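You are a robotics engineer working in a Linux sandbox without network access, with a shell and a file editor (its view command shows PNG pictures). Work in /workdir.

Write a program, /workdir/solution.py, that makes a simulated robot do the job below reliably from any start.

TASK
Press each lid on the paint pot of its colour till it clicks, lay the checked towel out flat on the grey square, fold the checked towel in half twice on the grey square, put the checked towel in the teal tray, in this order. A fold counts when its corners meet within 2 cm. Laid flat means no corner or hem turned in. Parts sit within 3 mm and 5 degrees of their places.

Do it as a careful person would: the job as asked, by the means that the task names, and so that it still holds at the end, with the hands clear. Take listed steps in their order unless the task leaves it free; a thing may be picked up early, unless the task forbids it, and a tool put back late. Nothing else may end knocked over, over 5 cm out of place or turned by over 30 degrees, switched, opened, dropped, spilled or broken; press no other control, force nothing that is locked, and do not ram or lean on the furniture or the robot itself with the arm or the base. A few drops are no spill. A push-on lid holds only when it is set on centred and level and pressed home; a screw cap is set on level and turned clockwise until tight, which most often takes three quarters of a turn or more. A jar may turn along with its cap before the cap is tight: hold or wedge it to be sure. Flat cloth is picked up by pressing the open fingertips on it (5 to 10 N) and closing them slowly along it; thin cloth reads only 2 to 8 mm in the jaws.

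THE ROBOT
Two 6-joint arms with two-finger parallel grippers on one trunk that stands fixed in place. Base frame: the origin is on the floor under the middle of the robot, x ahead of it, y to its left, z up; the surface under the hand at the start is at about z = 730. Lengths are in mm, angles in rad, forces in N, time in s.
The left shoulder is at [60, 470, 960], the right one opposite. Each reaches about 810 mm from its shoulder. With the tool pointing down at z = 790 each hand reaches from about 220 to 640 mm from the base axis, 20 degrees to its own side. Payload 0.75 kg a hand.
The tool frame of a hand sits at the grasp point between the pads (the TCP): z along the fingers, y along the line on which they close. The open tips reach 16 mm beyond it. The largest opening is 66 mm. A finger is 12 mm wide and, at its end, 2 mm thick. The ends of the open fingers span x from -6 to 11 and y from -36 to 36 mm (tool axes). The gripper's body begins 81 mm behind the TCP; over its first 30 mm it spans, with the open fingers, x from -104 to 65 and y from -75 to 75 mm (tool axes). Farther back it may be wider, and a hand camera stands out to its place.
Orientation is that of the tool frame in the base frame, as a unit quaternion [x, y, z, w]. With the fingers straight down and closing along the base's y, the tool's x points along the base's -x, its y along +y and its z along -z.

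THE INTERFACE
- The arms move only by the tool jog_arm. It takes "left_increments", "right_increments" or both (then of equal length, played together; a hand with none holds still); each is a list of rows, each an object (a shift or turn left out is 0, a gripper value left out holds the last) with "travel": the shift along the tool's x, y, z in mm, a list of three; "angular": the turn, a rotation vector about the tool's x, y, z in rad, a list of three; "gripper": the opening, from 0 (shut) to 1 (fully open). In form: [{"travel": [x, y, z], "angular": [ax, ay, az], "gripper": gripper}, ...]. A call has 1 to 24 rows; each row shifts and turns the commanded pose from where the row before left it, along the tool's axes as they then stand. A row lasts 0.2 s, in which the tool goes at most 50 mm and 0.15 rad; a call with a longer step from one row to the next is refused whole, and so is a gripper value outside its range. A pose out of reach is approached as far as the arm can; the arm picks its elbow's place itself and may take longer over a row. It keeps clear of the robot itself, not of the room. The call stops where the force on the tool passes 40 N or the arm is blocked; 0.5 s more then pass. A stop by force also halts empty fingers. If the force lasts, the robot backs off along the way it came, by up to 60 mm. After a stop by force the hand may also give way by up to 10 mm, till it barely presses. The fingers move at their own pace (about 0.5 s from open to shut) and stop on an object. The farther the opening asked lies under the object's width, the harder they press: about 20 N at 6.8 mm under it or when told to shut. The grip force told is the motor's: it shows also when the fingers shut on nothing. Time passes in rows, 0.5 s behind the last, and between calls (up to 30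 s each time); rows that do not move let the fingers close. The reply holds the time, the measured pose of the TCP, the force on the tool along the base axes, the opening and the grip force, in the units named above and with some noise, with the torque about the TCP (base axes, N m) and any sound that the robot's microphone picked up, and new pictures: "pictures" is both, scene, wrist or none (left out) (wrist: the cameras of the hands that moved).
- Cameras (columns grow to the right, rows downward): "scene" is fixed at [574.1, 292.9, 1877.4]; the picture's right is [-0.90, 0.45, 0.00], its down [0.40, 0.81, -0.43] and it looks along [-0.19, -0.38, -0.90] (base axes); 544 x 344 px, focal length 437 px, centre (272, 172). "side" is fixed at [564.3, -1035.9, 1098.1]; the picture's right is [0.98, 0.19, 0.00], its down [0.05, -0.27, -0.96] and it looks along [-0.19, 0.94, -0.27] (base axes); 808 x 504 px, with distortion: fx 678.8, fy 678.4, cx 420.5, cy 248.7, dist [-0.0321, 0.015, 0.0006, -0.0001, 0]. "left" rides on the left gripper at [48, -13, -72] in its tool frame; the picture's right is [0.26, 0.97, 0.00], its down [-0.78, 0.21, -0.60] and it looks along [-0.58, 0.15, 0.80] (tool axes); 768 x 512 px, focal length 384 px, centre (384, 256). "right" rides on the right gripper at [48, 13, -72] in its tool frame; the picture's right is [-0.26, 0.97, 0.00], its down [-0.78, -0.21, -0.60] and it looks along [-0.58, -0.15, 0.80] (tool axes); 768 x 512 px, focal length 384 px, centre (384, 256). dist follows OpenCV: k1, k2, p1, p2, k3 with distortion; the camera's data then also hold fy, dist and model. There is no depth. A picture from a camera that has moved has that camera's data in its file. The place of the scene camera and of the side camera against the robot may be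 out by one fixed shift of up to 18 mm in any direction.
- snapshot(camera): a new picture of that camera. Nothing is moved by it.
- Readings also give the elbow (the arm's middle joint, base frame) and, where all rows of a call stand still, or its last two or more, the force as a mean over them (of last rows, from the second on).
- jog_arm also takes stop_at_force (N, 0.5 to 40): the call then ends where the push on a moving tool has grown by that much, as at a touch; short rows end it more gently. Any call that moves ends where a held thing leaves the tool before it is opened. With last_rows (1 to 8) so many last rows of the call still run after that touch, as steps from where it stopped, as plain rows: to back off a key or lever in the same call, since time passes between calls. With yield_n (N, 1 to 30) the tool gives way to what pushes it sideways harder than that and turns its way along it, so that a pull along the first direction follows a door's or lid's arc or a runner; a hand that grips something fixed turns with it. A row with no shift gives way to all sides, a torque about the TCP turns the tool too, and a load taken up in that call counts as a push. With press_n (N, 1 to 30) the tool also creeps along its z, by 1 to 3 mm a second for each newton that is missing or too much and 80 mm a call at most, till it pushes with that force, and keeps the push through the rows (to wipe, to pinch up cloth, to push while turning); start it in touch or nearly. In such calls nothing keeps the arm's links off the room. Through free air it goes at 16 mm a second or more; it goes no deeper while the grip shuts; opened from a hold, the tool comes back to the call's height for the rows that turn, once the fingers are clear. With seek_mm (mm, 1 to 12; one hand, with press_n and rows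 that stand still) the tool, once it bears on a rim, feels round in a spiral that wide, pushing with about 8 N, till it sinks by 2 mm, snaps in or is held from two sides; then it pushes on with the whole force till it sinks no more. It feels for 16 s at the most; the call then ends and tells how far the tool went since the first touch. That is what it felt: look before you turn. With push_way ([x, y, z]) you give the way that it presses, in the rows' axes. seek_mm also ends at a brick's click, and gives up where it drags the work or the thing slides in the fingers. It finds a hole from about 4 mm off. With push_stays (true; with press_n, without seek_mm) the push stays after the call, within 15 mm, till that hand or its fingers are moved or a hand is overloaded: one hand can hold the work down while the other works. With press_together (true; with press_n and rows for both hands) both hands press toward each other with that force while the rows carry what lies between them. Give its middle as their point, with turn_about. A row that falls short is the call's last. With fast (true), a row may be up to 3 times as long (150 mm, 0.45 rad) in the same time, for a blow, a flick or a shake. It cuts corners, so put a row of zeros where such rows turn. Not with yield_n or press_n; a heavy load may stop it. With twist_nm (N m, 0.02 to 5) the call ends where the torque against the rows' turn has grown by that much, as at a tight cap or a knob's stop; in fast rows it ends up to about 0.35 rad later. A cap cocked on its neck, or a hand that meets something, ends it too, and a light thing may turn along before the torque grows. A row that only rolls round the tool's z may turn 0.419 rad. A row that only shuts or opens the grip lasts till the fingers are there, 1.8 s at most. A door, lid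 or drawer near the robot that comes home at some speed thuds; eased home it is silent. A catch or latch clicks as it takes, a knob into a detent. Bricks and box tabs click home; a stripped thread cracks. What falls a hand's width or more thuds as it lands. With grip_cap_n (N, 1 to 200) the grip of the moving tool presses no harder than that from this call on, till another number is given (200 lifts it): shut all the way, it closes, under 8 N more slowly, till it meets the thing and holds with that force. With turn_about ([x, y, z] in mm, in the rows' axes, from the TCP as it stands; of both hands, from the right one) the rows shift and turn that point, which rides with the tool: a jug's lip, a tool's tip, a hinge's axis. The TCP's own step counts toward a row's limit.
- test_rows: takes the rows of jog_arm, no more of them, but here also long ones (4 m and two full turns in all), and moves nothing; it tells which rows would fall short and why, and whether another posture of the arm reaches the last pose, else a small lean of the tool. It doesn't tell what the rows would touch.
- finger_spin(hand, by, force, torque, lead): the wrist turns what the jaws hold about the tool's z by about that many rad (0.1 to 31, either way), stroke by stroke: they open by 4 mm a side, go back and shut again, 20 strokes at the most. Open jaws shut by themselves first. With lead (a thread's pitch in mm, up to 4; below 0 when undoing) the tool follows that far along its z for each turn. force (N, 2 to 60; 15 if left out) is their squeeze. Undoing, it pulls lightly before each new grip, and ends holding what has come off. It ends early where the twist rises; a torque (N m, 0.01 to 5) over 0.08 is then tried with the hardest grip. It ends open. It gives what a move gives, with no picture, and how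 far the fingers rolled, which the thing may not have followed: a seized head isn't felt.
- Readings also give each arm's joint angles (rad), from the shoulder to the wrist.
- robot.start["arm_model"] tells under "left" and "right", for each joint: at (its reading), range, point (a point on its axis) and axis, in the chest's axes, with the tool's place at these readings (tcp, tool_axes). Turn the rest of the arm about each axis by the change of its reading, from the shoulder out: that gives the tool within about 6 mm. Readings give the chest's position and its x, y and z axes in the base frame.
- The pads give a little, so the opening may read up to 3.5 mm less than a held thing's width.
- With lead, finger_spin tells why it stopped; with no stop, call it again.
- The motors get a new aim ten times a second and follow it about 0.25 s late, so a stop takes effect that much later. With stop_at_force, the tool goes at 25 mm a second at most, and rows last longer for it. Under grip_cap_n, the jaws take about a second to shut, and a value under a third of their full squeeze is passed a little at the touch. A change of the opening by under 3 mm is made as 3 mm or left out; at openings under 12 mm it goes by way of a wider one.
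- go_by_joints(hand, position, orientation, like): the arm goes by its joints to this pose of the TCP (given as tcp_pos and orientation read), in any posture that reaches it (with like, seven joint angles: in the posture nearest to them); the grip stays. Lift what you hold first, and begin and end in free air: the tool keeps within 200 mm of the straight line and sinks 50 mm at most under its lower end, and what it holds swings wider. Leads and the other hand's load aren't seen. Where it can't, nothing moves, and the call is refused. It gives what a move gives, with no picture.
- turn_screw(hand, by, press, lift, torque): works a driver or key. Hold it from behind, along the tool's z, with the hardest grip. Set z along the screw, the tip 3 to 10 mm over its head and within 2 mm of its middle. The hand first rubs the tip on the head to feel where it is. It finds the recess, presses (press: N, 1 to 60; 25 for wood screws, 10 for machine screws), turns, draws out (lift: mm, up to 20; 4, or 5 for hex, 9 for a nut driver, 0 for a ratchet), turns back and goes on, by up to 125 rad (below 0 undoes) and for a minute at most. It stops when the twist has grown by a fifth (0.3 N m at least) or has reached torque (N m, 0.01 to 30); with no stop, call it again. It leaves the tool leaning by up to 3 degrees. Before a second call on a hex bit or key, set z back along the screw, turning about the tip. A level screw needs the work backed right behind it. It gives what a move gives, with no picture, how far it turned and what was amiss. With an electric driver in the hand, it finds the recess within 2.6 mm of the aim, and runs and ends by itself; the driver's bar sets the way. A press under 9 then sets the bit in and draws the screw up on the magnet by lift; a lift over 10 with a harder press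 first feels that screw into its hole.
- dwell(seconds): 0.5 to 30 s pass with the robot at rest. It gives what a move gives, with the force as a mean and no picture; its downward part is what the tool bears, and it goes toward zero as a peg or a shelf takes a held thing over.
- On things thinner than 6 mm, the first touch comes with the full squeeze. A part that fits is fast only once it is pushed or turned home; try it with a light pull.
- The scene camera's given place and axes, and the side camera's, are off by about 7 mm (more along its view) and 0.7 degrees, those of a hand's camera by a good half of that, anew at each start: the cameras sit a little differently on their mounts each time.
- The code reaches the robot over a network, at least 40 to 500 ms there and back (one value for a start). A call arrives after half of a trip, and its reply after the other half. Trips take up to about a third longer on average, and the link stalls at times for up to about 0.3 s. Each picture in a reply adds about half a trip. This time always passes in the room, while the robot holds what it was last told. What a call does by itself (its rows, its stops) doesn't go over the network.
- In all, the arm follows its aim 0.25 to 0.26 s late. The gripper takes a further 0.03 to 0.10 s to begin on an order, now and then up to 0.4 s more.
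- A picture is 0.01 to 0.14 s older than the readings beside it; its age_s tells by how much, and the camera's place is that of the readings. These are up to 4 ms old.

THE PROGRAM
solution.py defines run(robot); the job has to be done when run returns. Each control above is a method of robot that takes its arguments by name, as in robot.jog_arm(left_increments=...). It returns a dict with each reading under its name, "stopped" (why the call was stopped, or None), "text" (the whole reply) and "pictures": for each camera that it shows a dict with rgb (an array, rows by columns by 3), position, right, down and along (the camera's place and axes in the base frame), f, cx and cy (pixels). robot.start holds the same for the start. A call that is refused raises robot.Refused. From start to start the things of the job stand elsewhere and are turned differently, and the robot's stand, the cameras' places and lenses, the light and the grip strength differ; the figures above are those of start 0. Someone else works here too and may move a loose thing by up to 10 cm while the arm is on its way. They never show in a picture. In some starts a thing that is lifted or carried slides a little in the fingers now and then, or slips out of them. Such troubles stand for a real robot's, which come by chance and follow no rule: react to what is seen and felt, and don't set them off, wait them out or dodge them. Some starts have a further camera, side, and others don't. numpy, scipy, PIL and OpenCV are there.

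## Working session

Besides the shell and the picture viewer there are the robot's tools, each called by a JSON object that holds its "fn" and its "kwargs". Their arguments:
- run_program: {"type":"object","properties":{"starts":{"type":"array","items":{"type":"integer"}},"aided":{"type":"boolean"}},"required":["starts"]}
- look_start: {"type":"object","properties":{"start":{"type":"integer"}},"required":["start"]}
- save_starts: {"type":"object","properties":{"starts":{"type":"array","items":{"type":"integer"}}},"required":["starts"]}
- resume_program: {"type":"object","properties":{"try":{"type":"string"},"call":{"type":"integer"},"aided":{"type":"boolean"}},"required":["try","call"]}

Start 0 reads:
time_s: 0.0
left_tcp_pos: [289.0, -14.8, 970.0]
left_orientation: [0.001, 1.0, 0.007, -0.003]
left_ft_force: [-0.1, -0.2, 0.3]
left_wrist_torque: [0.0, -0.01, 0.0]
left_gripper_width: 66.0
left_grip_force: 0.1
left_joint angles: [1.129, 0.707, 0.0, 0.796, 0.002, 1.655, 1.127]
left_elbow: [163.1, 253.0, 1149.9]
right_tcp_pos: [277.7, -378.8, 1074.7]
right_orientation: [-0.001, 1.0, -0.002, -0.003]
right_ft_force: [-0.8, 0.2, 0.5]
right_wrist_torque: [-0.03, 0.05, 0.0]
right_gripper_width: 66.0
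right_grip_force: 0.0
right_joint angles: [0.398, -0.4, 0.0, 1.922, 0.0, 1.627, 0.394]
right_elbow: [3.1, -494.2, 1259.2]
chest position: [0.1, 0.0, 960.2]
chest axes: [[1.0, 0.0, 0.0], [0.0, 1.0, 0.0], [0.0, 0.0, 1.0]]
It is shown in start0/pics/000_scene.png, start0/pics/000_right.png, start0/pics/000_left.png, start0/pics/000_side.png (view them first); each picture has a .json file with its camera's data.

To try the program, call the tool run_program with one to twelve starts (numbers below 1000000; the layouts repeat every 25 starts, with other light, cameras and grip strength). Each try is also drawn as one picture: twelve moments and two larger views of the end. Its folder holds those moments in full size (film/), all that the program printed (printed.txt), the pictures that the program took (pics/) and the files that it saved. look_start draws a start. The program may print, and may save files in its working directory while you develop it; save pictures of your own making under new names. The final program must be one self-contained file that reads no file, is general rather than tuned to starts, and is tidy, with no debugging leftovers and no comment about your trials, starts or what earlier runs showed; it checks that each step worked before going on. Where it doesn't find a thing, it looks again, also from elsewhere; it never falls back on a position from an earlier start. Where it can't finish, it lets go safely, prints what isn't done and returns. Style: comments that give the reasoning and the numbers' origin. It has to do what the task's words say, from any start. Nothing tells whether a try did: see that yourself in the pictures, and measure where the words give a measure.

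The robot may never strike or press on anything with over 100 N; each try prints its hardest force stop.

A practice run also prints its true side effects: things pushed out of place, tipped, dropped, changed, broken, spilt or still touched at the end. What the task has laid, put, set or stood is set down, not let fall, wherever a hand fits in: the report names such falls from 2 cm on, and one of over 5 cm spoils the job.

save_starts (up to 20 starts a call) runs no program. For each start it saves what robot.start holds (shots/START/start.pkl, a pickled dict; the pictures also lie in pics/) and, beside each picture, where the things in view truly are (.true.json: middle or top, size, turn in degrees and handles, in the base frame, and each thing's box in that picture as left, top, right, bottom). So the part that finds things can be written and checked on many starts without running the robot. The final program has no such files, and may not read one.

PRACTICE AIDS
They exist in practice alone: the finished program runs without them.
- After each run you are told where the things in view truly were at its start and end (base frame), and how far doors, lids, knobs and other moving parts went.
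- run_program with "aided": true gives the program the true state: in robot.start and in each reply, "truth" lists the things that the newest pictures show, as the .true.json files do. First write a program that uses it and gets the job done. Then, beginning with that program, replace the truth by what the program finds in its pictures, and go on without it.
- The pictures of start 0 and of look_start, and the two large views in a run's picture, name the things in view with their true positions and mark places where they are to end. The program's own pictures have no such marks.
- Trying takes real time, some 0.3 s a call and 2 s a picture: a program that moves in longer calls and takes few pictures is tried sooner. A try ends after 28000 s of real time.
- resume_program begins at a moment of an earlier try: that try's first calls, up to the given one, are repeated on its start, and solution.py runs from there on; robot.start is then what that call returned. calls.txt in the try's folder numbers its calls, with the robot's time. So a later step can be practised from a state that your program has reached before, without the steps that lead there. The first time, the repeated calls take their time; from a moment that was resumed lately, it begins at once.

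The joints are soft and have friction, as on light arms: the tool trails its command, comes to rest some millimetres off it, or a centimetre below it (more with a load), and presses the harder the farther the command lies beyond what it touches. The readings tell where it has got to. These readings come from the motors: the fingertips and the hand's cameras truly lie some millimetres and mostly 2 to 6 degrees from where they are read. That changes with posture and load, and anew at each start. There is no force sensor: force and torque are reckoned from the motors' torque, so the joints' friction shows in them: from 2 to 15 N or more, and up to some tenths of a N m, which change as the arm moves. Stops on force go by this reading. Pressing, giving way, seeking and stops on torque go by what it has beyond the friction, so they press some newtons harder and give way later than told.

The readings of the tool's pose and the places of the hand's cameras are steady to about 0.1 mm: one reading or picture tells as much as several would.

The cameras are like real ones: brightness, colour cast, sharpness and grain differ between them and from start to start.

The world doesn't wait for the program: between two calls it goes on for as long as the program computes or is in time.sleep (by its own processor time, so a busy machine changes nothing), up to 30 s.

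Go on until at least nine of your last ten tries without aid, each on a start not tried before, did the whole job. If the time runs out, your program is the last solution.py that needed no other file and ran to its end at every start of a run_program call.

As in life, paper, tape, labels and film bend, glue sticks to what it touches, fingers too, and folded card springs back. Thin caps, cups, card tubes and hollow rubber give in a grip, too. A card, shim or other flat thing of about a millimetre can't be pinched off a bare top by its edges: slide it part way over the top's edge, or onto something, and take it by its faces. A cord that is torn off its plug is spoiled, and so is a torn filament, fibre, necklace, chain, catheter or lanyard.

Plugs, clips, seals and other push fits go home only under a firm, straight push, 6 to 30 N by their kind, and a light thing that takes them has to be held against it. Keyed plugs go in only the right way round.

```bash
cd /workdir; ls -laR . | head -50; cat start0/pics/*.json; nproc; free -g; python3 -V
```

```text
.:
total 16
drwxr-xr-x  4 agent agent 4096 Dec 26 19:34 .
drwxr-xr-x 22 root  root  4096 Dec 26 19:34 ..
drwxr-xr-x  2 agent agent 4096 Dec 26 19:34 pics
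drwxr-xr-x  3 agent agent 4096 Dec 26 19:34 start0

./pics:
total 8
drwxr-xr-x 2 agent agent 4096 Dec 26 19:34 .
drwxr-xr-x 4 agent agent 4096 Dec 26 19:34 ..

./start0:
total 12
drwxr-xr-x 3 agent agent 4096 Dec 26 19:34 .
drwxr-xr-x 4 agent agent 4096 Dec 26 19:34 ..
drwxr-xr-x 2 agent agent 4096 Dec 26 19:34 pics

./start0/pics:
total 1712
drwxr-xr-x 2 agent agent   4096 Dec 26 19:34 .
drwxr-xr-x 3 agent agent   4096 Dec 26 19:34 ..
-rw-r--r-- 1 agent agent    195 Jan  1  1970 000_left.json
-rw-r--r-- 1 agent agent 454162 Jan  1  1970 000_left.png
-rw-r--r-- 1 agent agent    198 Jan  1  1970 000_right.json
-rw-r--r-- 1 agent agent 449760 Jan  1  1970 000_right.png
-rw-r--r-- 1 agent agent    196 Jan  1  1970 000_scene.json
-rw-r--r-- 1 agent agent 294245 Jan  1  1970 000_scene.png
-rw-r--r-- 1 agent agent    273 Jan  1  1970 000_side.json
-rw-r--r-- 1 agent agent 525188 Jan  1  1970 000_side.png
{"position": [241.4, -29.2, 1042.8], "right": [-0.2558, 0.9666, 0.0151], "down": [0.7789, 0.1969, 0.5955], "along": [0.5726, 0.1641, -0.8032], "f": 383.7, "cx": 384.0, "cy": 256.0, "age_s": 0.04}{"position": [229.3, -366.1, 1147.7], "right": [0.2541, 0.9672, -0.0031], "down": [0.7785, -0.2025, 0.594], "along": [0.5739, -0.1533, -0.8045], "f": 383.7, "cx": 384.0, "cy": 256.0, "age_s": 0.053}{"position": [574.1, 292.9, 1877.4], "right": [-0.8954, 0.4453, 0.0], "down": [0.4022, 0.8087, -0.4293], "along": [-0.1911, -0.3844, -0.9032], "f": 437.3, "cx": 272.0, "cy": 172.0, "age_s": 0.033}{"position": [564.3, -1035.9, 1098.1], "right": [0.9812, 0.193, 0.0], "down": [0.0524, -0.2662, -0.9625], "along": [-0.1857, 0.9444, -0.2713], "f": 678.8, "cx": 420.5, "cy": 248.7, "fy": 678.4, "dist": [-0.0321, 0.015, 0.0006, -0.0001, 0], "model": "radial", "age_s": 0.04}2
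               total        used        free      shared  buff/cache   available
Mem:               3           0           3           0           0           3
Swap:              0           0           0
Python 3.13.15
```

View /workdir/start0/pics/000_scene.png

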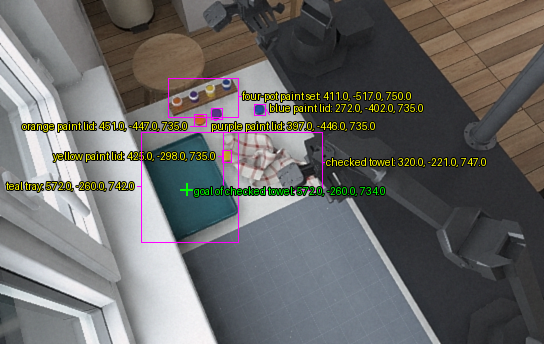

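View /workdir/start0/pics/000_right.png

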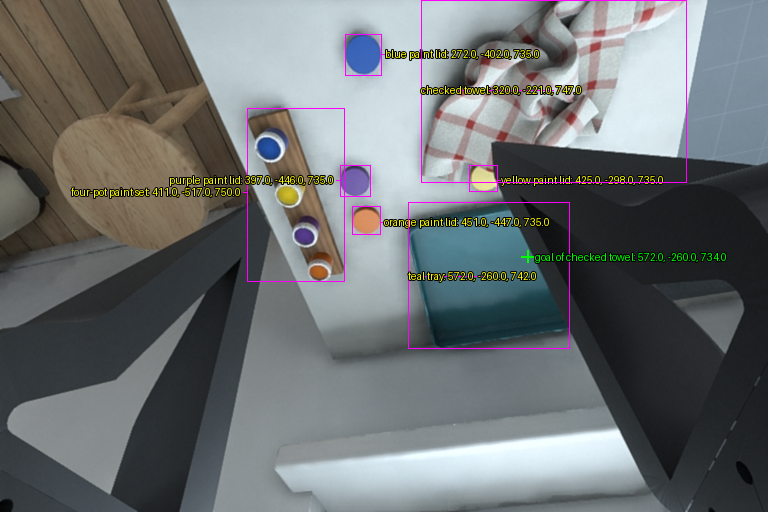

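View /workdir/start0/pics/000_left.png

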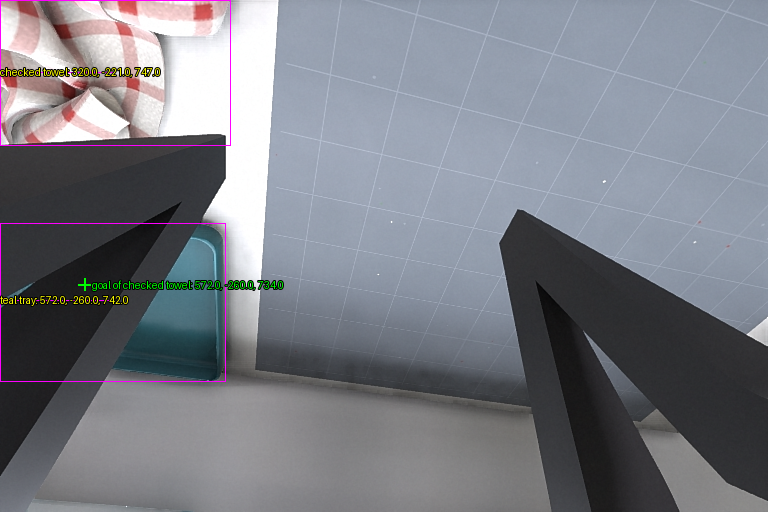

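View /workdir/start0/pics/000_side.png

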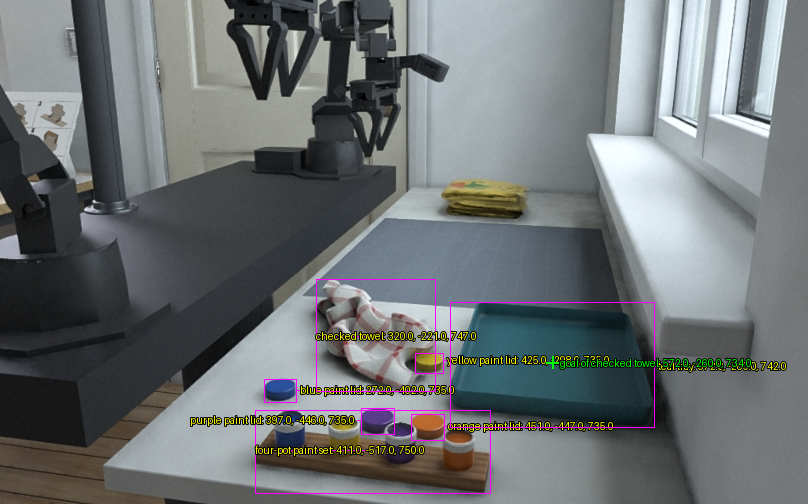

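{"fn": "save_starts", "kwargs": {"starts": [0,1,2,3,4,5,6,7,8,9,10,11,12,13,14,15,16,17,18,19]}}

```text
shots/0: start.pkl, pics/000_scene.true.json, pics/000_right.true.json, pics/000_left.true.json, pics/000_side.true.json
shots/1: start.pkl, pics/000_scene.true.json, pics/000_right.true.json, pics/000_left.true.json, pics/000_side.true.json
shots/2: start.pkl, pics/000_scene.true.json, pics/000_right.true.json, pics/000_left.true.json, pics/000_side.true.json
shots/3: start.pkl, pics/000_scene.true.json, pics/000_right.true.json, pics/000_left.true.json, pics/000_side.true.json
shots/4: start.pkl, pics/000_scene.true.json, pics/000_right.true.json, pics/000_left.true.json, pics/000_side.true.json
shots/5: start.pkl, pics/000_scene.true.json, pics/000_right.true.json, pics/000_left.true.json, pics/000_side.true.json
shots/6: start.pkl, pics/000_scene.true.json, pics/000_right.true.json, pics/000_left.true.json, pics/000_side.true.json
shots/7: start.pkl, pics/000_scene.true.json, pics/000_right.true.json, pics/000_left.true.json, pics/000_side.true.json
shots/8: start.pkl, pics/000_scene.true.json, pics/000_right.true.json, pics/000_left.true.json, pics/000_side.true.json
shots/9: start.pkl, pics/000_scene.true.json, pics/000_right.true.json, pics/000_left.true.json, pics/000_side.true.json
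shots/10: start.pkl, pics/000_scene.true.json, pics/000_right.true.json, pics/000_left.true.json, pics/000_side.true.json
shots/11: start.pkl, pics/000_scene.true.json, pics/000_right.true.json, pics/000_left.true.json, pics/000_side.true.json
shots/12: start.pkl, pics/000_scene.true.json, pics/000_right.true.json, pics/000_left.true.json, pics/000_side.true.json
shots/13: start.pkl, pics/000_scene.true.json, pics/000_right.true.json, pics/000_left.true.json, pics/000_side.true.json
shots/14: start.pkl, pics/000_scene.true.json, pics/000_right.true.json, pics/000_left.true.json, pics/000_side.true.json
shots/15: start.pkl, pics/000_scene.true.json, pics/000_right.true.json, pics/000_left.true.json, pics/000_side.true.json
shots/16: start.pkl, pics/000_scene.true.json, pics/000_right.true.json, pics/000_left.true.json, pics/000_side.true.json
shots/17: start.pkl, pics/000_scene.true.json, pics/000_right.true.json, pics/000_left.true.json, pics/000_side.true.json
shots/18: start.pkl, pics/000_scene.true.json, pics/000_right.true.json, pics/000_left.true.json, pics/000_side.true.json
shots/19: start.pkl, pics/000_scene.true.json, pics/000_right.true.json, pics/000_left.true.json, pics/000_side.true.json
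```

```bash
cd /workdir; ls -R shots | head -40
```

```text
shots:
0
1
10
11
12
13
14
15
16
17
18
19
2
3
4
5
6
7
8
9

shots/0:
pics
start.pkl

shots/0/pics:
000_left.json
000_left.png
000_left.true.json
000_right.json
000_right.png
000_right.true.json
000_scene.json
000_scene.png
000_scene.true.json
000_side.json
000_side.png
000_side.true.json
```

```bash
cd /workdir; cat shots/0/pics/000_scene.true.json; echo; python3 -c "
import pickle,pprint
d=pickle.load(open('shots/0/start.pkl','rb'))
for k,v in d.items():
    if k=='pictures':
        for c,p in v.items(): print(c,{a:(b if a!='rgb' else b.shape) for a,b in p.items()})
    else:
        print(k, end=': '); pprint.pprint(v,width=200,compact=True)
"; pip list 2>/dev/null
```

```text
{"time_s": 0.0, "things": [{"name": "four-pot paint set", "centre": [411.0, -517.0, 750.0], "size": [44.0, 216.0, 41.0], "yaw": -90.0, "tilt": 0, "foot_top_z": [730.0, 771.0], "box": [168, 78, 238, 117]}, {"name": "blue paint lid", "centre": [272.0, -402.0, 735.0], "size": [34.0, 34.0, 11.0], "yaw": -98.0, "tilt": 0, "foot_top_z": [730.0, 741.0], "box": [254, 104, 265, 115]}, {"name": "yellow paint lid", "centre": [425.0, -298.0, 735.0], "size": [34.0, 34.0, 11.0], "yaw": 15.0, "tilt": 0, "foot_top_z": [730.0, 741.0], "box": [222, 150, 231, 162]}, {"name": "purple paint lid", "centre": [397.0, -446.0, 735.0], "size": [34.0, 34.0, 11.0], "yaw": -85.0, "tilt": 0, "foot_top_z": [730.0, 741.0], "box": [211, 108, 222, 119]}, {"name": "orange paint lid", "centre": [451.0, -447.0, 735.0], "size": [34.0, 34.0, 11.0], "yaw": 83.0, "tilt": 0, "foot_top_z": [730.0, 741.0], "box": [194, 114, 206, 126]}, {"name": "checked towel", "centre": [320.0, -221.0, 747.0], "corners": [[378.0, -360.0, 736.0], [428.0, -328.0, 731.0], [232.0, -80.0, 749.0], [232.0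, -80.0, 749.0]], "top_z": 788.0, "own_corners": [[232.0, -80.0, 749.0], [248.0, -161.0, 731.0], [428.0, -328.0, 731.0], [377.0, -182.0, 746.0]], "lies_open": 0.28, "box": [223, 132, 322, 190]}, {"name": "grey square", "top": [430.0, 195.0, 730.0], "size": [560.0, 500.0], "yaw": -90.0}, {"name": "towel tray", "top": [572.0, -260.0, 734.0], "size": [274.0, 209.0], "yaw": -90.0}, {"name": "teal tray", "centre": [572.0, -260.0, 742.0], "size": [280.0, 215.0, 25.0], "yaw": -90.0, "tilt": 0, "foot_top_z": [730.0, 755.0], "box": [141, 132, 238, 242]}]}
stopped: None
text: ('time_s: 0.0\n'
 'left_tcp_pos: [289.0, -14.8, 970.0]\n'
 'left_orientation: [0.001, 1.0, 0.007, -0.003]\n'
 'left_ft_force: [-0.1, -0.2, 0.3]\n'
 'left_wrist_torque: [0.0, -0.01, 0.0]\n'
 'left_gripper_width: 66.0\n'
 'left_grip_force: 0.1\n'
 'left_joint angles: [1.129, 0.707, 0.0, 0.796, 0.002, 1.655, 1.127]\n'
 'left_elbow: [163.1, 253.0, 1149.9]\n'
 'right_tcp_pos: [277.7, -378.8, 1074.7]\n'
 'right_orientation: [-0.001, 1.0, -0.002, -0.003]\n'
 'right_ft_force: [-0.8, 0.2, 0.5]\n'
 'right_wrist_torque: [-0.03, 0.05, 0.0]\n'
 'right_gripper_width: 66.0\n'
 'right_grip_force: 0.0\n'
 'right_joint angles: [0.398, -0.4, 0.0, 1.922, 0.0, 1.627, 0.394]\n'
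 'right_elbow: [3.1, -494.2, 1259.2]\n'
 'chest position: [0.1, 0.0, 960.2]\n'
 'chest axes: [[1.0, 0.0, 0.0], [0.0, 1.0, 0.0], [0.0, 0.0, 1.0]]')
time_s: 0.0
left_tcp_pos: [289.0, -14.8, 970.0]
left_orientation: [0.001, 1.0, 0.007, -0.003]
left_ft_force: [-0.1, -0.2, 0.3]
left_wrist_torque: [0.0, -0.01, 0.0]
left_gripper_width: 66.0
left_grip_force: 0.1
left_joint angles: [1.129, 0.707, 0.0, 0.796, 0.002, 1.655, 1.127]
left_elbow: [163.1, 253.0, 1149.9]
right_tcp_pos: [277.7, -378.8, 1074.7]
right_orientation: [-0.001, 1.0, -0.002, -0.003]
right_ft_force: [-0.8, 0.2, 0.5]
right_wrist_torque: [-0.03, 0.05, 0.0]
right_gripper_width: 66.0
right_grip_force: 0.0
right_joint angles: [0.398, -0.4, 0.0, 1.922, 0.0, 1.627, 0.394]
right_elbow: [3.1, -494.2, 1259.2]
chest position: [0.1, 0.0, 960.2]
chest axes: [[1.0, 0.0, 0.0], [0.0, 1.0, 0.0], [0.0, 0.0, 1.0]]
scene {'position': array([ 574.1,  292.9, 1877.4]), 'right': array([-0.8954,  0.4453,  0.    ]), 'down': array([ 0.4022,  0.8087, -0.4293]), 'along': array([-0.1911, -0.3844, -0.9032]), 'f': 437.3, 'cx': 272.0, 'cy': 172.0, 'age_s': 0.033, 'rgb': (344, 544, 3)}
right {'position': array([ 229.3, -366.1, 1147.7]), 'right': array([ 0.2541,  0.9672, -0.0031]), 'down': array([ 0.7785, -0.2025,  0.594 ]), 'along': array([ 0.5739, -0.1533, -0.8045]), 'f': 383.7, 'cx': 384.0, 'cy': 256.0, 'age_s': 0.053, 'rgb': (512, 768, 3)}
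left {'position': array([ 241.4,  -29.2, 1042.8]), 'right': array([-0.2558,  0.9666,  0.0151]), 'down': array([0.7789, 0.1969, 0.5955]), 'along': array([ 0.5726,  0.1641, -0.8032]), 'f': 383.7, 'cx': 384.0, 'cy': 256.0, 'age_s': 0.04, 'rgb': (512, 768, 3)}
side {'position': array([  564.3, -1035.9,  1098.1]), 'right': array([0.9812, 0.193 , 0.    ]), 'down': array([ 0.0524, -0.2662, -0.9625]), 'along': array([-0.1857,  0.9444, -0.2713]), 'f': 678.8, 'cx': 420.5, 'cy': 248.7, 'fy': 678.4, 'dist': array([-0.0321,  0.015 ,  0.0006, -0.0001,  0.    ]), 'model': 'radial', 'age_s': 0.04, 'rgb': (504, 808, 3)}
arm_model: {'left': {'at': [1.12923, 0.70651, 0.0, 0.79657, 0.00122, 1.65387, 1.12731],
          'axis': [[0.0, 0.0, -1.0], [0.9041, 0.4273, 0.0], [0.0, 0.0, 0.0], [0.9041, 0.4273, 0.0], [-0.4263, 0.902, -0.0677], [0.9041, 0.4272, -0.0012], [0.0077, -0.0134, 0.9999]],
          'point': [[60.0, 470.0, -48.1], [60.0, 470.0, 0.0], [60.0, 470.0, 0.0], [162.6, 253.0, 189.5], [247.8, 72.6, 203.1], [290.5, -17.6, 209.8], [289.7, -16.2, 105.1]],
          'range': [[-3.05433, 3.05433], [-1.81514, 1.22173], [0.0, 0.0], [0.03491, 3.10669], [-3.05433, 3.05433], [-1.8326, 2.19911], [-3.05433, 3.05433]],
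          'slides': [False, False, False, False, False, False, False],
          'tcp': [289.0, -15.0, 10.1],
          'tool_axes': [[-1.0, 0.0012, 0.0069], [0.0013, 0.9999, 0.0134], [-0.0069, 0.0134, -0.9999]]},
 'right': {'at': [0.39706, -0.40055, 0.0, 1.92196, -0.00017, 1.62734, 0.39497],
           'axis': [[0.0, 0.0, 1.0], [-0.3868, 0.9222, 0.0], [0.0, 0.0, 0.0], [-0.3868, 0.9222, 0.0], [0.9211, 0.3863, 0.0493], [-0.3868, 0.9222, -0.0001], [-0.0067, -0.0029, -1.0]],
           'point': [[60.0, -470.0, -48.0], [60.0, -470.0, 0.0], [60.0, -470.0, 0.0], [2.7, -494.0, 299.5], [186.9, -416.8, 309.3], [279.0, -378.1, 314.3], [278.3, -378.4, 209.5]],
           'range': [[-3.05433, 3.05433], [-1.81514, 1.22173], [0.0, 0.0], [0.03491, 3.10669], [-3.05433, 3.05433], [-1.8326, 2.19911], [-3.05433, 3.05433]],
           'slides': [False, False, False, False, False, False, False],
           'tcp': [277.8, -378.7, 114.5],
           'tool_axes': [[-1.0, -0.0013, 0.0059], [-0.0014, 1.0, -0.0029], [-0.0059, -0.0029, -1.0]]}}
```

```bash
cd /workdir; mkdir -p tmp; cat > mont.py <<'E'
import sys,cv2,numpy as np
def mont(files,out,cols=4,scale=1.0,labels=None):
    ims=[cv2.imread(f) if isinstance(f,str) else f for f in files]
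    ims=[cv2.resize(i,None,fx=scale,fy=scale,interpolation=cv2.INTER_AREA) for i in ims]
    h=max(i.shape[0] for i in ims);w=max(i.shape[1] for i in ims)
    rows=(len(ims)+cols-1)//cols
    M=np.zeros((rows*h,cols*w,3),np.uint8)
    for k,i in enumerate(ims):
        r,c=divmod(k,cols);M[r*h:r*h+i.shape[0],c*w:c*w+i.shape[1]]=i
        lab=labels[k] if labels else (files[k][-22:] if isinstance(files[k],str) else str(k))
        cv2.putText(M,lab,(c*w+3,r*h+14),0,0.45,(0,255,255),1)
    cv2.imwrite(out,M)
if __name__=='__main__':
    mont(sys.argv[4:],sys.argv[1],int(sys.argv[2]),float(sys.argv[3]))
E
python3 mont.py tmp/a.png 3 1 shots/{0,1,2,3,4,5,6,7,8}/pics/000_scene.png;python3 mont.py tmp/b.png 3 1 shots/{9,10,11,12,13,14,15,16,17,18,19}/pics/000_scene.png
```

```text
(no output)
```

View /workdir/tmp/a.png

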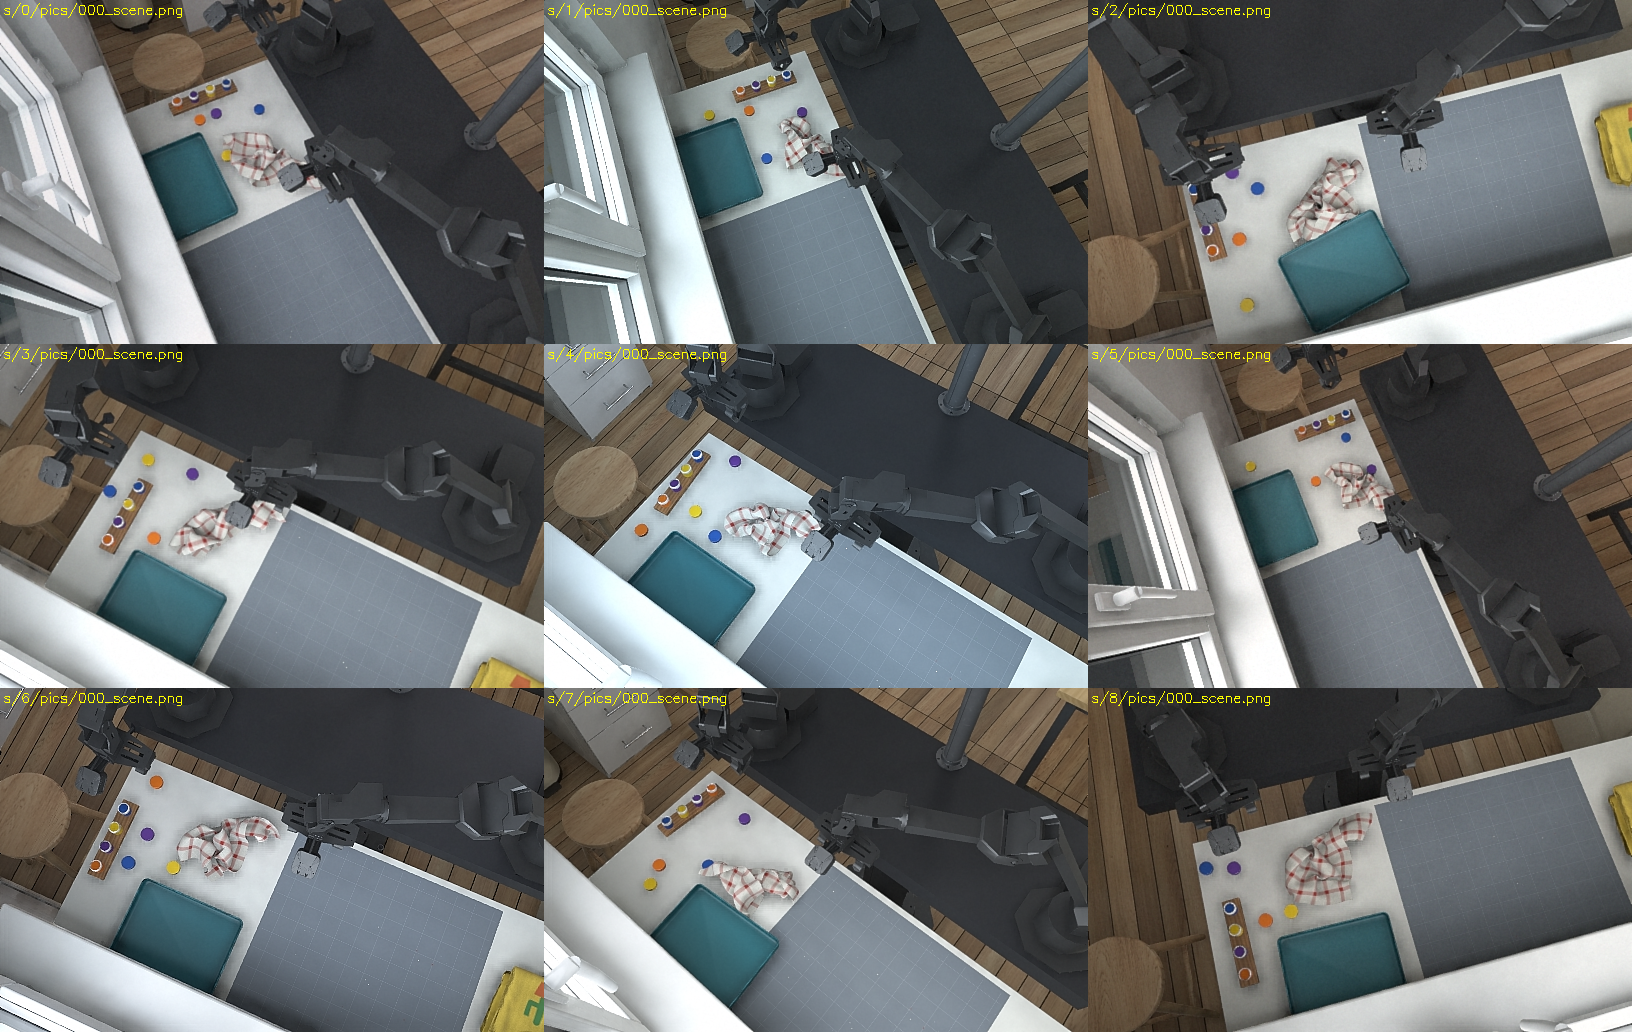

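View /workdir/tmp/b.png

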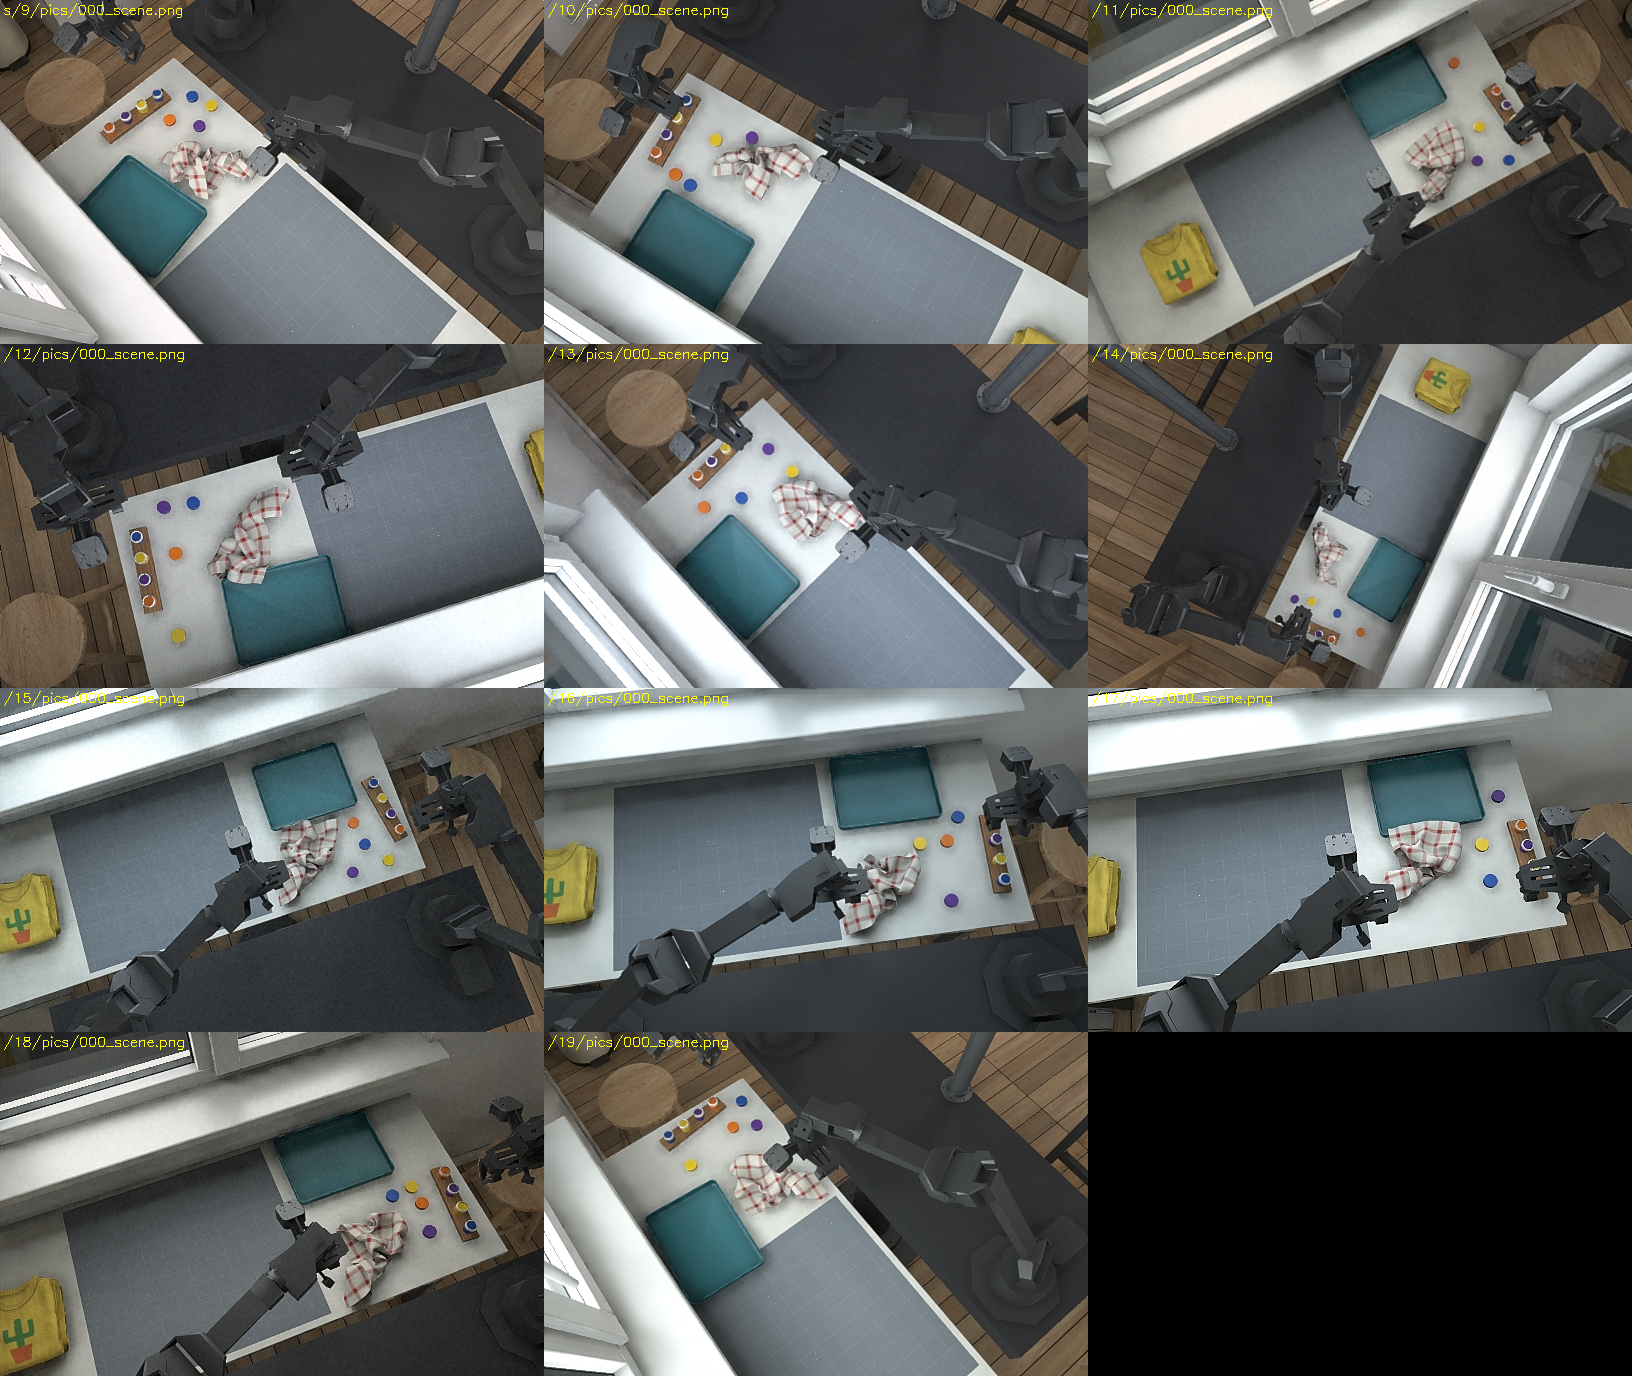

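```bash
cd /workdir; cat > truth.py <<'E'
import json,glob,pickle,sys
def truth(s):
    T={}
    for f in glob.glob(f'shots/{s}/pics/*.true.json'):
        for t in json.load(open(f))['things']: T[t['name']]=t
    return T
if __name__=='__main__':
  for s in range(20):
    T=truth(s); d=pickle.load(open(f'shots/{s}/start.pkl','rb'))
    print(s,list(d['pictures']),d['left_tcp_pos'],d['right_tcp_pos'],d['chest position'],d['arm_model']['left']['point'][1], d['pictures']['scene']['position'],d['pictures']['scene']['f'])
    g=T['grey square'];t=T['teal tray'];p=T.get('four-pot paint set')
    print('   sq',g['top'],g['size'],g['yaw'],'tray',t['centre'],t['size'],t['yaw'],'set',p['centre'],p['size'],p['yaw'])
    print('   ',[(n[:3],t['centre'],t['size'][0],t['tilt']) for n,t in T.items() if 'lid' in n], [n for n in T if 'lid' not in n and n not in('grey square','teal tray','four-pot paint set','checked towel','towel tray')])
    print('   ',T['checked towel']['own_corners'],T['checked towel']['lies_open'],T['checked towel']['top_z'])
E
python3 truth.py
```

```text
0 ['scene', 'right', 'left', 'side'] [289.0, -14.8, 970.0] [277.7, -378.8, 1074.7] [0.1, 0.0, 960.2] [60.0, 470.0, 0.0] [ 574.1  292.9 1877.4] 437.3
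   sq [430.0, 195.0, 730.0] [560.0, 500.0] -90.0 tray [572.0, -260.0, 742.0] [280.0, 215.0, 25.0] -90.0 set [411.0, -517.0, 750.0] [44.0, 216.0, 41.0] -90.0
    [('blu', [272.0, -402.0, 735.0], 34.0, 0), ('yel', [425.0, -298.0, 735.0], 34.0, 0), ('pur', [397.0, -446.0, 735.0], 34.0, 0), ('ora', [451.0, -447.0, 735.0], 34.0, 0)] []
    [[232.0, -80.0, 749.0], [248.0, -161.0, 731.0], [428.0, -328.0, 731.0], [377.0, -182.0, 746.0]] 0.28 788.0
1 ['scene', 'right', 'left', 'side'] [286.2, -44.8, 946.2] [352.7, -395.2, 991.9] [-0.1, -0.1, 960.0] [60.0, 470.0, 0.0] [ 488.6  233.3 1913.7] 396.6
   sq [480.0, 195.0, 730.0] [560.0, 500.0] -90.0 tray [622.0, -260.0, 742.0] [280.0, 215.0, 25.0] -90.0 set [391.0, -479.0, 750.0] [44.0, 216.0, 41.0] -90.0
    [('blu', [469.0, -233.0, 735.0], 34.0, 0), ('yel', [595.0, -445.0, 735.0], 34.0, 0), ('pur', [307.0, -344.0, 735.0], 34.0, 0), ('ora', [468.0, -413.0, 735.0], 34.0, 0)] []
    [[260.0, -90.0, 731.0], [276.0, -141.0, 735.0], [401.0, -334.0, 735.0], [346.0, -191.0, 767.0]] 0.23 808.0
2 ['scene', 'right', 'left', 'side'] [289.3, -0.3, 947.0] [285.1, -397.3, 1006.1] [-0.0, -0.1, 960.1] [60.0, 470.0, 0.0] [ 436.6 -141.1 1968.1] 472.6
   sq [480.0, 195.0, 730.0] [560.0, 500.0] -90.0 tray [588.0, -212.0, 742.0] [280.0, 215.0, 25.0] -77.0 set [375.0, -524.0, 750.0] [44.0, 216.0, 41.0] -86.0
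    [('blu', [330.0, -379.0, 735.0], 34.0, 0), ('yel', [613.0, -474.0, 735.0], 34.0, 0), ('pur', [273.0, -434.0, 735.0], 34.0, 0), ('ora', [445.0, -455.0, 735.0], 34.0, 0)] []
    [[352.0, -99.0, 731.0], [325.0, -182.0, 731.0], [498.0, -315.0, 735.0], [427.0, -222.0, 786.0]] 0.24 790.0
3 ['scene', 'right', 'left', 'side'] [288.1, -27.9, 945.9] [389.3, -348.0, 1071.8] [0.1, 0.0, 959.8] [60.0, 470.0, 0.0] [ 559.7  112.2 1973.4] 472.6
   sq [480.0, 295.0, 730.0] [560.0, 500.0] -90.0 tray [622.0, -160.0, 742.0] [280.0, 215.0, 25.0] -90.0 set [448.0, -371.0, 750.0] [44.0, 216.0, 41.0] -88.0
    [('blu', [410.0, -449.0, 735.0], 34.0, 0), ('yel', [282.0, -402.0, 735.0], 34.0, 0), ('pur', [263.0, -271.0, 735.0], 34.0, 0), ('ora', [469.0, -273.0, 735.0], 34.0, 0)] []
    [[270.0, 24.0, 749.0], [266.0, -66.0, 731.0], [480.0, -183.0, 731.0], [465.0, -134.0, 733.0]] 0.24 779.0
4 ['scene', 'right', 'left', 'side'] [354.0, -7.8, 976.2] [277.6, -382.8, 1044.7] [-0.1, 0.1, 959.9] [60.0, 470.0, 0.0] [ 693.   174.3 1912.2] 472.6Traceback (most recent call last):
  File "/workdir/truth.py", line 11, in <module>
    g=T['grey square'];t=T['teal tray'];p=T.get('four-pot paint set')
                         ~^^^^^^^^^^^^^
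KeyError: 'teal tray'
```

{"fn": "save_starts", "kwargs": {"starts": [20,21,22,23,24,25,26,27]}}

```text
shots/20: start.pkl, pics/000_scene.true.json, pics/000_right.true.json, pics/000_left.true.json, pics/000_side.true.json
shots/21: start.pkl, pics/000_scene.true.json, pics/000_right.true.json, pics/000_left.true.json, pics/000_side.true.json
shots/22: start.pkl, pics/000_scene.true.json, pics/000_right.true.json, pics/000_left.true.json, pics/000_side.true.json
shots/23: start.pkl, pics/000_scene.true.json, pics/000_right.true.json, pics/000_left.true.json, pics/000_side.true.json
shots/24: start.pkl, pics/000_scene.true.json, pics/000_right.true.json, pics/000_left.true.json, pics/000_side.true.json
shots/25: start.pkl, pics/000_scene.true.json, pics/000_right.true.json, pics/000_left.true.json, pics/000_side.true.json
shots/26: start.pkl, pics/000_scene.true.json, pics/000_right.true.json, pics/000_left.true.json, pics/000_side.true.json
shots/27: start.pkl, pics/000_scene.true.json, pics/000_right.true.json, pics/000_left.true.json, pics/000_side.true.json
```

```bash
cd /workdir; cat > truth.py <<'E'
import json,glob,pickle,sys
def truth(s):
    T={}
    for f in glob.glob(f'shots/{s}/pics/*.true.json'):
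        for t in json.load(open(f))['things']: T[t['name']]=t
    return T
if __name__=='__main__':
  for s in range(28):
    T=truth(s); d=pickle.load(open(f'shots/{s}/start.pkl','rb'))
    I=lambda v:[int(x) for x in v]
    print(s,len(d['pictures']),I(d['left_tcp_pos']),I(d['right_tcp_pos']),I(d['chest position']),I(d['pictures']['scene']['position']),d['pictures']['scene']['f'],[n for n in T if 'lid' not in n and n not in('grey square','teal tray','four-pot paint set','checked towel','towel tray')])
    g=T['grey square'];t=T['towel tray'];p=T.get('four-pot paint set')
    print('   sq',I(g['top']),I(g['size']),g['yaw'],'tray',I(t['top']),I(t['size']),t['yaw'],'set',I(p['centre']),I(p['size']),p['yaw'],[(n[:1],I(t['centre'])) for n,t in T.items() if 'lid' in n], set((t['size'][0],t['tilt']) for n,t in T.items() if 'lid' in n))
E
python3 truth.py
```

```text
0 4 [289, -14, 970] [277, -378, 1074] [0, 0, 960] [574, 292, 1877] 437.3 []
   sq [430, 195, 730] [560, 500] -90.0 tray [572, -260, 734] [274, 209] -90.0 set [411, -517, 750] [44, 216, 41] -90.0 [('b', [272, -402, 735]), ('y', [425, -298, 735]), ('p', [397, -446, 735]), ('o', [451, -447, 735])] {(34.0, 0)}
1 4 [286, -44, 946] [352, -395, 991] [0, 0, 960] [488, 233, 1913] 396.6 []
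   sq [480, 195, 730] [560, 500] -90.0 tray [622, -260, 734] [274, 209] -90.0 set [391, -479, 750] [44, 216, 41] -90.0 [('b', [469, -233, 735]), ('y', [595, -445, 735]), ('p', [307, -344, 735]), ('o', [468, -413, 735])] {(34.0, 0)}
2 4 [289, 0, 947] [285, -397, 1006] [0, 0, 960] [436, -141, 1968] 472.6 []
   sq [480, 195, 730] [560, 500] -90.0 tray [588, -212, 734] [274, 209] -77.0 set [375, -524, 750] [44, 216, 41] -86.0 [('b', [330, -379, 735]), ('y', [613, -474, 735]), ('p', [273, -434, 735]), ('o', [445, -455, 735])] {(34.0, 0)}
3 4 [288, -27, 945] [389, -348, 1071] [0, 0, 959] [559, 112, 1973] 472.6 []
   sq [480, 295, 730] [560, 500] -90.0 tray [622, -160, 734] [274, 209] -90.0 set [448, -371, 750] [44, 216, 41] -88.0 [('b', [410, -449, 735]), ('y', [282, -402, 735]), ('p', [263, -271, 735]), ('o', [469, -273, 735])] {(34.0, 0)}
4 4 [354, -7, 976] [277, -382, 1044] [0, 0, 959] [693, 174, 1912] 472.6 []
   sq [480, 195, 730] [560, 500] -90.0 tray [618, -293, 734] [274, 209] -90.0 set [383, -519, 750] [44, 216, 41] -84.0 [('b', [462, -337, 735]), ('y', [435, -428, 735]), ('p', [248, -439, 735]), ('o', [561, -512, 735])] {(34.0, 0)}
5 4 [287, -35, 945] [324, -470, 1080] [0, 0, 960] [448, 105, 1959] 375.6 []
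   sq [480, 195, 730] [560, 500] -90.0 tray [622, -260, 734] [274, 209] -90.0 set [348, -509, 750] [44, 216, 41] -90.0 [('b', [296, -439, 735]), ('y', [639, -464, 735]), ('p', [258, -296, 735]), ('o', [450, -329, 735])] {(34.0, 0)}
6 4 [286, -38, 945] [302, -469, 974] [0, 0, 959] [531, -31, 1946] 472.6 []
   sq [480, 195, 730] [560, 500] -90.0 tray [622, -260, 734] [274, 209] -90.0 set [458, -522, 750] [44, 216, 41] -89.0 [('b', [498, -459, 735]), ('y', [463, -346, 735]), ('p', [411, -447, 735]), ('o', [272, -488, 735])] {(34.0, 0)}
7 4 [289, 0, 947] [303, -331, 1042] [0, 0, 960] [695, 244, 1888] 468.4 []
   sq [480, 195, 730] [560, 500] -90.0 tray [604, -170, 734] [274, 209] -86.0 set [353, -509, 750] [44, 216, 41] 84.0 [('b', [451, -340, 735]), ('y', [591, -421, 735]), ('p', [278, -368, 735]), ('o', [537, -446, 735])] {(34.0, 0)}
8 4 [288, -26, 946] [333, -360, 1004] [0, 0, 960] [707, -198, 1923] 472.6 []
   sq [530, 245, 730] [560, 500] -90.0 tray [669, -220, 734] [274, 209] -91.0 set [544, -447, 750] [44, 216, 41] -88.0 [('b', [339, -495, 735]), ('y', [502, -310, 735]), ('p', [357, -427, 735]), ('o', [508, -376, 735])] {(34.0, 0)}
9 4 [288, -19, 945] [399, -422, 1061] [0, 0, 960] [639, 257, 1884] 472.6 []
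   sq [480, 195, 730] [560, 500] -90.0 tray [600, -249, 734] [274, 209] -82.0 set [422, -487, 750] [44, 216, 41] -93.0 [('b', [269, -422, 735]), ('y', [251, -360, 735]), ('p', [320, -336, 735]), ('o', [365, -410, 735])] {(34.0, 0)}
10 4 [289, -8, 947] [412, -396, 994] [0, 0, 959] [544, 76, 1962] 472.6 []
   sq [530, 245, 730] [560, 500] -90.0 tray [671, -240, 734] [274, 209] -89.0 set [419, -454, 750] [44, 216, 41] -86.0 [('b', [527, -332, 735]), ('y', [389, -341, 735]), ('p', [334, -259, 735]), ('o', [523, -382, 735])] {(34.0, 0)}
11 4 [288, -19, 946] [333, -380, 1058] [0, 0, 959] [341, 41, 1956] 390.3 []
   sq [480, 195, 730] [560, 500] -90.0 tray [620, -223, 734] [274, 209] -90.0 set [382, -507, 750] [44, 216, 41] -86.0 [('b', [253, -437, 735]), ('y', [389, -409, 735]), ('p', [298, -349, 735]), ('o', [610, -441, 735])] {(34.0, 0)}
12 4 [353, 26, 1032] [325, -397, 1063] [0, 0, 960] [573, -135, 1939] 472.6 []
   sq [480, 295, 730] [560, 500] -90.0 tray [600, -104, 734] [274, 209] -93.0 set [407, -412, 750] [44, 216, 41] -93.0 [('b', [276, -254, 735]), ('y', [587, -374, 735]), ('p', [265, -330, 735]), ('o', [390, -330, 735])] {(34.0, 0)}
13 4 [289, 24, 1056] [375, -346, 1011] [0, 0, 959] [475, 24, 1964] 447.0 []
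   sq [480, 295, 730] [560, 500] -90.0 tray [611, -136, 734] [274, 209] -88.0 set [421, -418, 750] [44, 216, 41] -88.0 [('b', [459, -291, 735]), ('y', [304, -247, 735]), ('p', [307, -343, 735]), ('o', [552, -345, 735])] {(34.0, 0)}
14 4 [289, -5, 992] [365, -433, 1027] [0, 0, 959] [432, -111, 1965] 299.8 []
   sq [480, 195, 730] [560, 500] -90.0 tray [588, -218, 734] [274, 209] -95.0 set [411, -523, 750] [44, 216, 41] -87.0 [('b', [469, -427, 735]), ('y', [356, -430, 735]), ('p', [290, -451, 735]), ('o', [586, -454, 735])] {(34.0, 0)}
15 4 [290, -3, 1040] [309, -434, 1073] [0, 0, 960] [185, -20, 1954] 407.7 []
   sq [480, 245, 730] [560, 500] -90.0 tray [568, -249, 734] [274, 209] -90.0 set [424, -462, 750] [44, 216, 41] 99.0 [('b', [338, -367, 735]), ('y', [269, -417, 735]), ('p', [268, -302, 735]), ('o', [411, -357, 735])] {(34.0, 0)}
16 4 [285, -49, 945] [388, -449, 971] [0, 0, 960] [45, -3, 1903] 472.6 []
   sq [480, 195, 730] [560, 500] -90.0 tray [622, -260, 734] [274, 209] -90.0 set [399, -514, 750] [44, 216, 41] -94.0 [('b', [512, -443, 735]), ('y', [450, -326, 735]), ('p', [289, -373, 735]), ('o', [448, -398, 735])] {(34.0, 0)}
17 4 [289, 11, 1062] [291, -354, 1037] [0, 0, 960] [123, 24, 1888] 471.9 []
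   sq [530, 245, 730] [560, 500] -90.0 tray [667, -243, 734] [274, 209] -89.0 set [442, -465, 750] [44, 216, 41] -89.0 [('b', [400, -359, 735]), ('y', [497, -361, 735]), ('p', [627, -438, 735]), ('o', [515, -291, 735])] {(34.0, 0)}
18 4 [288, -29, 947] [329, -485, 994] [0, 0, 960] [62, 123, 1876] 472.6 []
   sq [480, 195, 730] [560, 500] -90.0 tray [622, -260, 734] [274, 209] -90.0 set [379, -505, 750] [44, 216, 41] -96.0 [('b', [456, -363, 735]), ('y', [461, -422, 735]), ('p', [330, -405, 735]), ('o', [408, -425, 735])] {(34.0, 0)}
19 4 [289, -9, 945] [348, -370, 1022] [0, 0, 959] [580, 370, 1913] 462.4 []
   sq [480, 295, 730] [560, 500] -90.0 tray [588, -90, 734] [274, 209] -94.0 set [422, -415, 750] [44, 216, 41] 97.0 [('b', [265, -396, 735]), ('y', [500, -303, 735]), ('p', [277, -300, 735]), ('o', [336, -336, 735])] {(34.0, 0)}
20 4 [289, -2, 946] [315, -412, 988] [0, 0, 959] [607, 213, 1924] 472.6 []
   sq [480, 195, 730] [560, 500] -90.0 tray [567, -189, 734] [274, 209] -86.0 set [344, -529, 750] [44, 216, 41] -92.0 [('b', [322, -421, 735]), ('y', [525, -416, 735]), ('p', [260, -418, 735]), ('o', [427, -409, 735])] {(34.0, 0)}
21 4 [288, -19, 946] [303, -347, 983] [0, 0, 960] [576, 109, 1967] 412.0 []
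   sq [530, 245, 730] [560, 500] -90.0 tray [672, -210, 734] [274, 209] -90.0 set [454, -466, 750] [44, 216, 41] -92.0 [('b', [321, -398, 735]), ('y', [474, -361, 735]), ('p', [287, -467, 735]), ('o', [712, -402, 735])] {(34.0, 0)}
22 4 [285, -44, 946] [288, -387, 1063] [0, 0, 960] [116, 143, 1914] 472.6 []
   sq [480, 245, 730] [560, 500] -90.0 tray [568, -135, 734] [274, 209] -83.0 set [389, -471, 750] [44, 216, 41] -89.0 [('b', [304, -369, 735]), ('y', [634, -333, 735]), ('p', [311, -286, 735]), ('o', [378, -358, 735])] {(34.0, 0)}
23 4 [286, 43, 1067] [481, -311, 969] [0, 0, 960] [749, 254, 1926] 462.5 []
   sq [530, 345, 730] [560, 500] -90.0 tray [624, -70, 734] [274, 209] -79.0 set [387, -367, 750] [44, 216, 41] -105.0 [('b', [331, -265, 735]), ('y', [540, -304, 735]), ('p', [342, -174, 735]), ('o', [596, -364, 735])] {(34.0, 0)}
24 4 [289, -6, 995] [287, -369, 1069] [0, 0, 959] [246, -35, 1952] 385.2 []
   sq [480, 245, 730] [560, 500] -90.0 tray [569, -151, 734] [274, 209] -90.0 set [503, -464, 750] [44, 216, 41] -87.0 [('b', [405, -380, 735]), ('y', [680, -406, 735]), ('p', [300, -290, 735]), ('o', [266, -386, 735])] {(34.0, 0)}
25 4 [288, -13, 946] [279, -350, 1008] [0, 0, 960] [591, 165, 1907] 470.5 []
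   sq [430, 195, 730] [560, 500] -90.0 tray [572, -260, 734] [274, 209] -90.0 set [411, -517, 750] [44, 216, 41] -90.0 [('b', [272, -402, 735]), ('y', [424, -298, 735]), ('p', [397, -446, 735]), ('o', [451, -447, 735])] {(34.0, 0)}
26 4 [287, -31, 946] [271, -372, 1010] [0, 0, 959] [606, 45, 1926] 472.6 []
   sq [480, 195, 730] [560, 500] -90.0 tray [622, -260, 734] [274, 209] -90.0 set [391, -479, 750] [44, 216, 41] -90.0 [('b', [469, -233, 735]), ('y', [595, -445, 735]), ('p', [307, -345, 735]), ('o', [468, -413, 735])] {(34.0, 0)}
27 4 [288, -13, 946] [343, -379, 988] [0, 0, 960] [627, 263, 1903] 461.2 []
   sq [480, 195, 730] [560, 500] -90.0 tray [588, -212, 734] [274, 209] -77.0 set [375, -524, 750] [44, 216, 41] -86.0 [('b', [330, -379, 735]), ('y', [613, -474, 735]), ('p', [273, -434, 735]), ('o', [445, -455, 735])] {(34.0, 0)}
```

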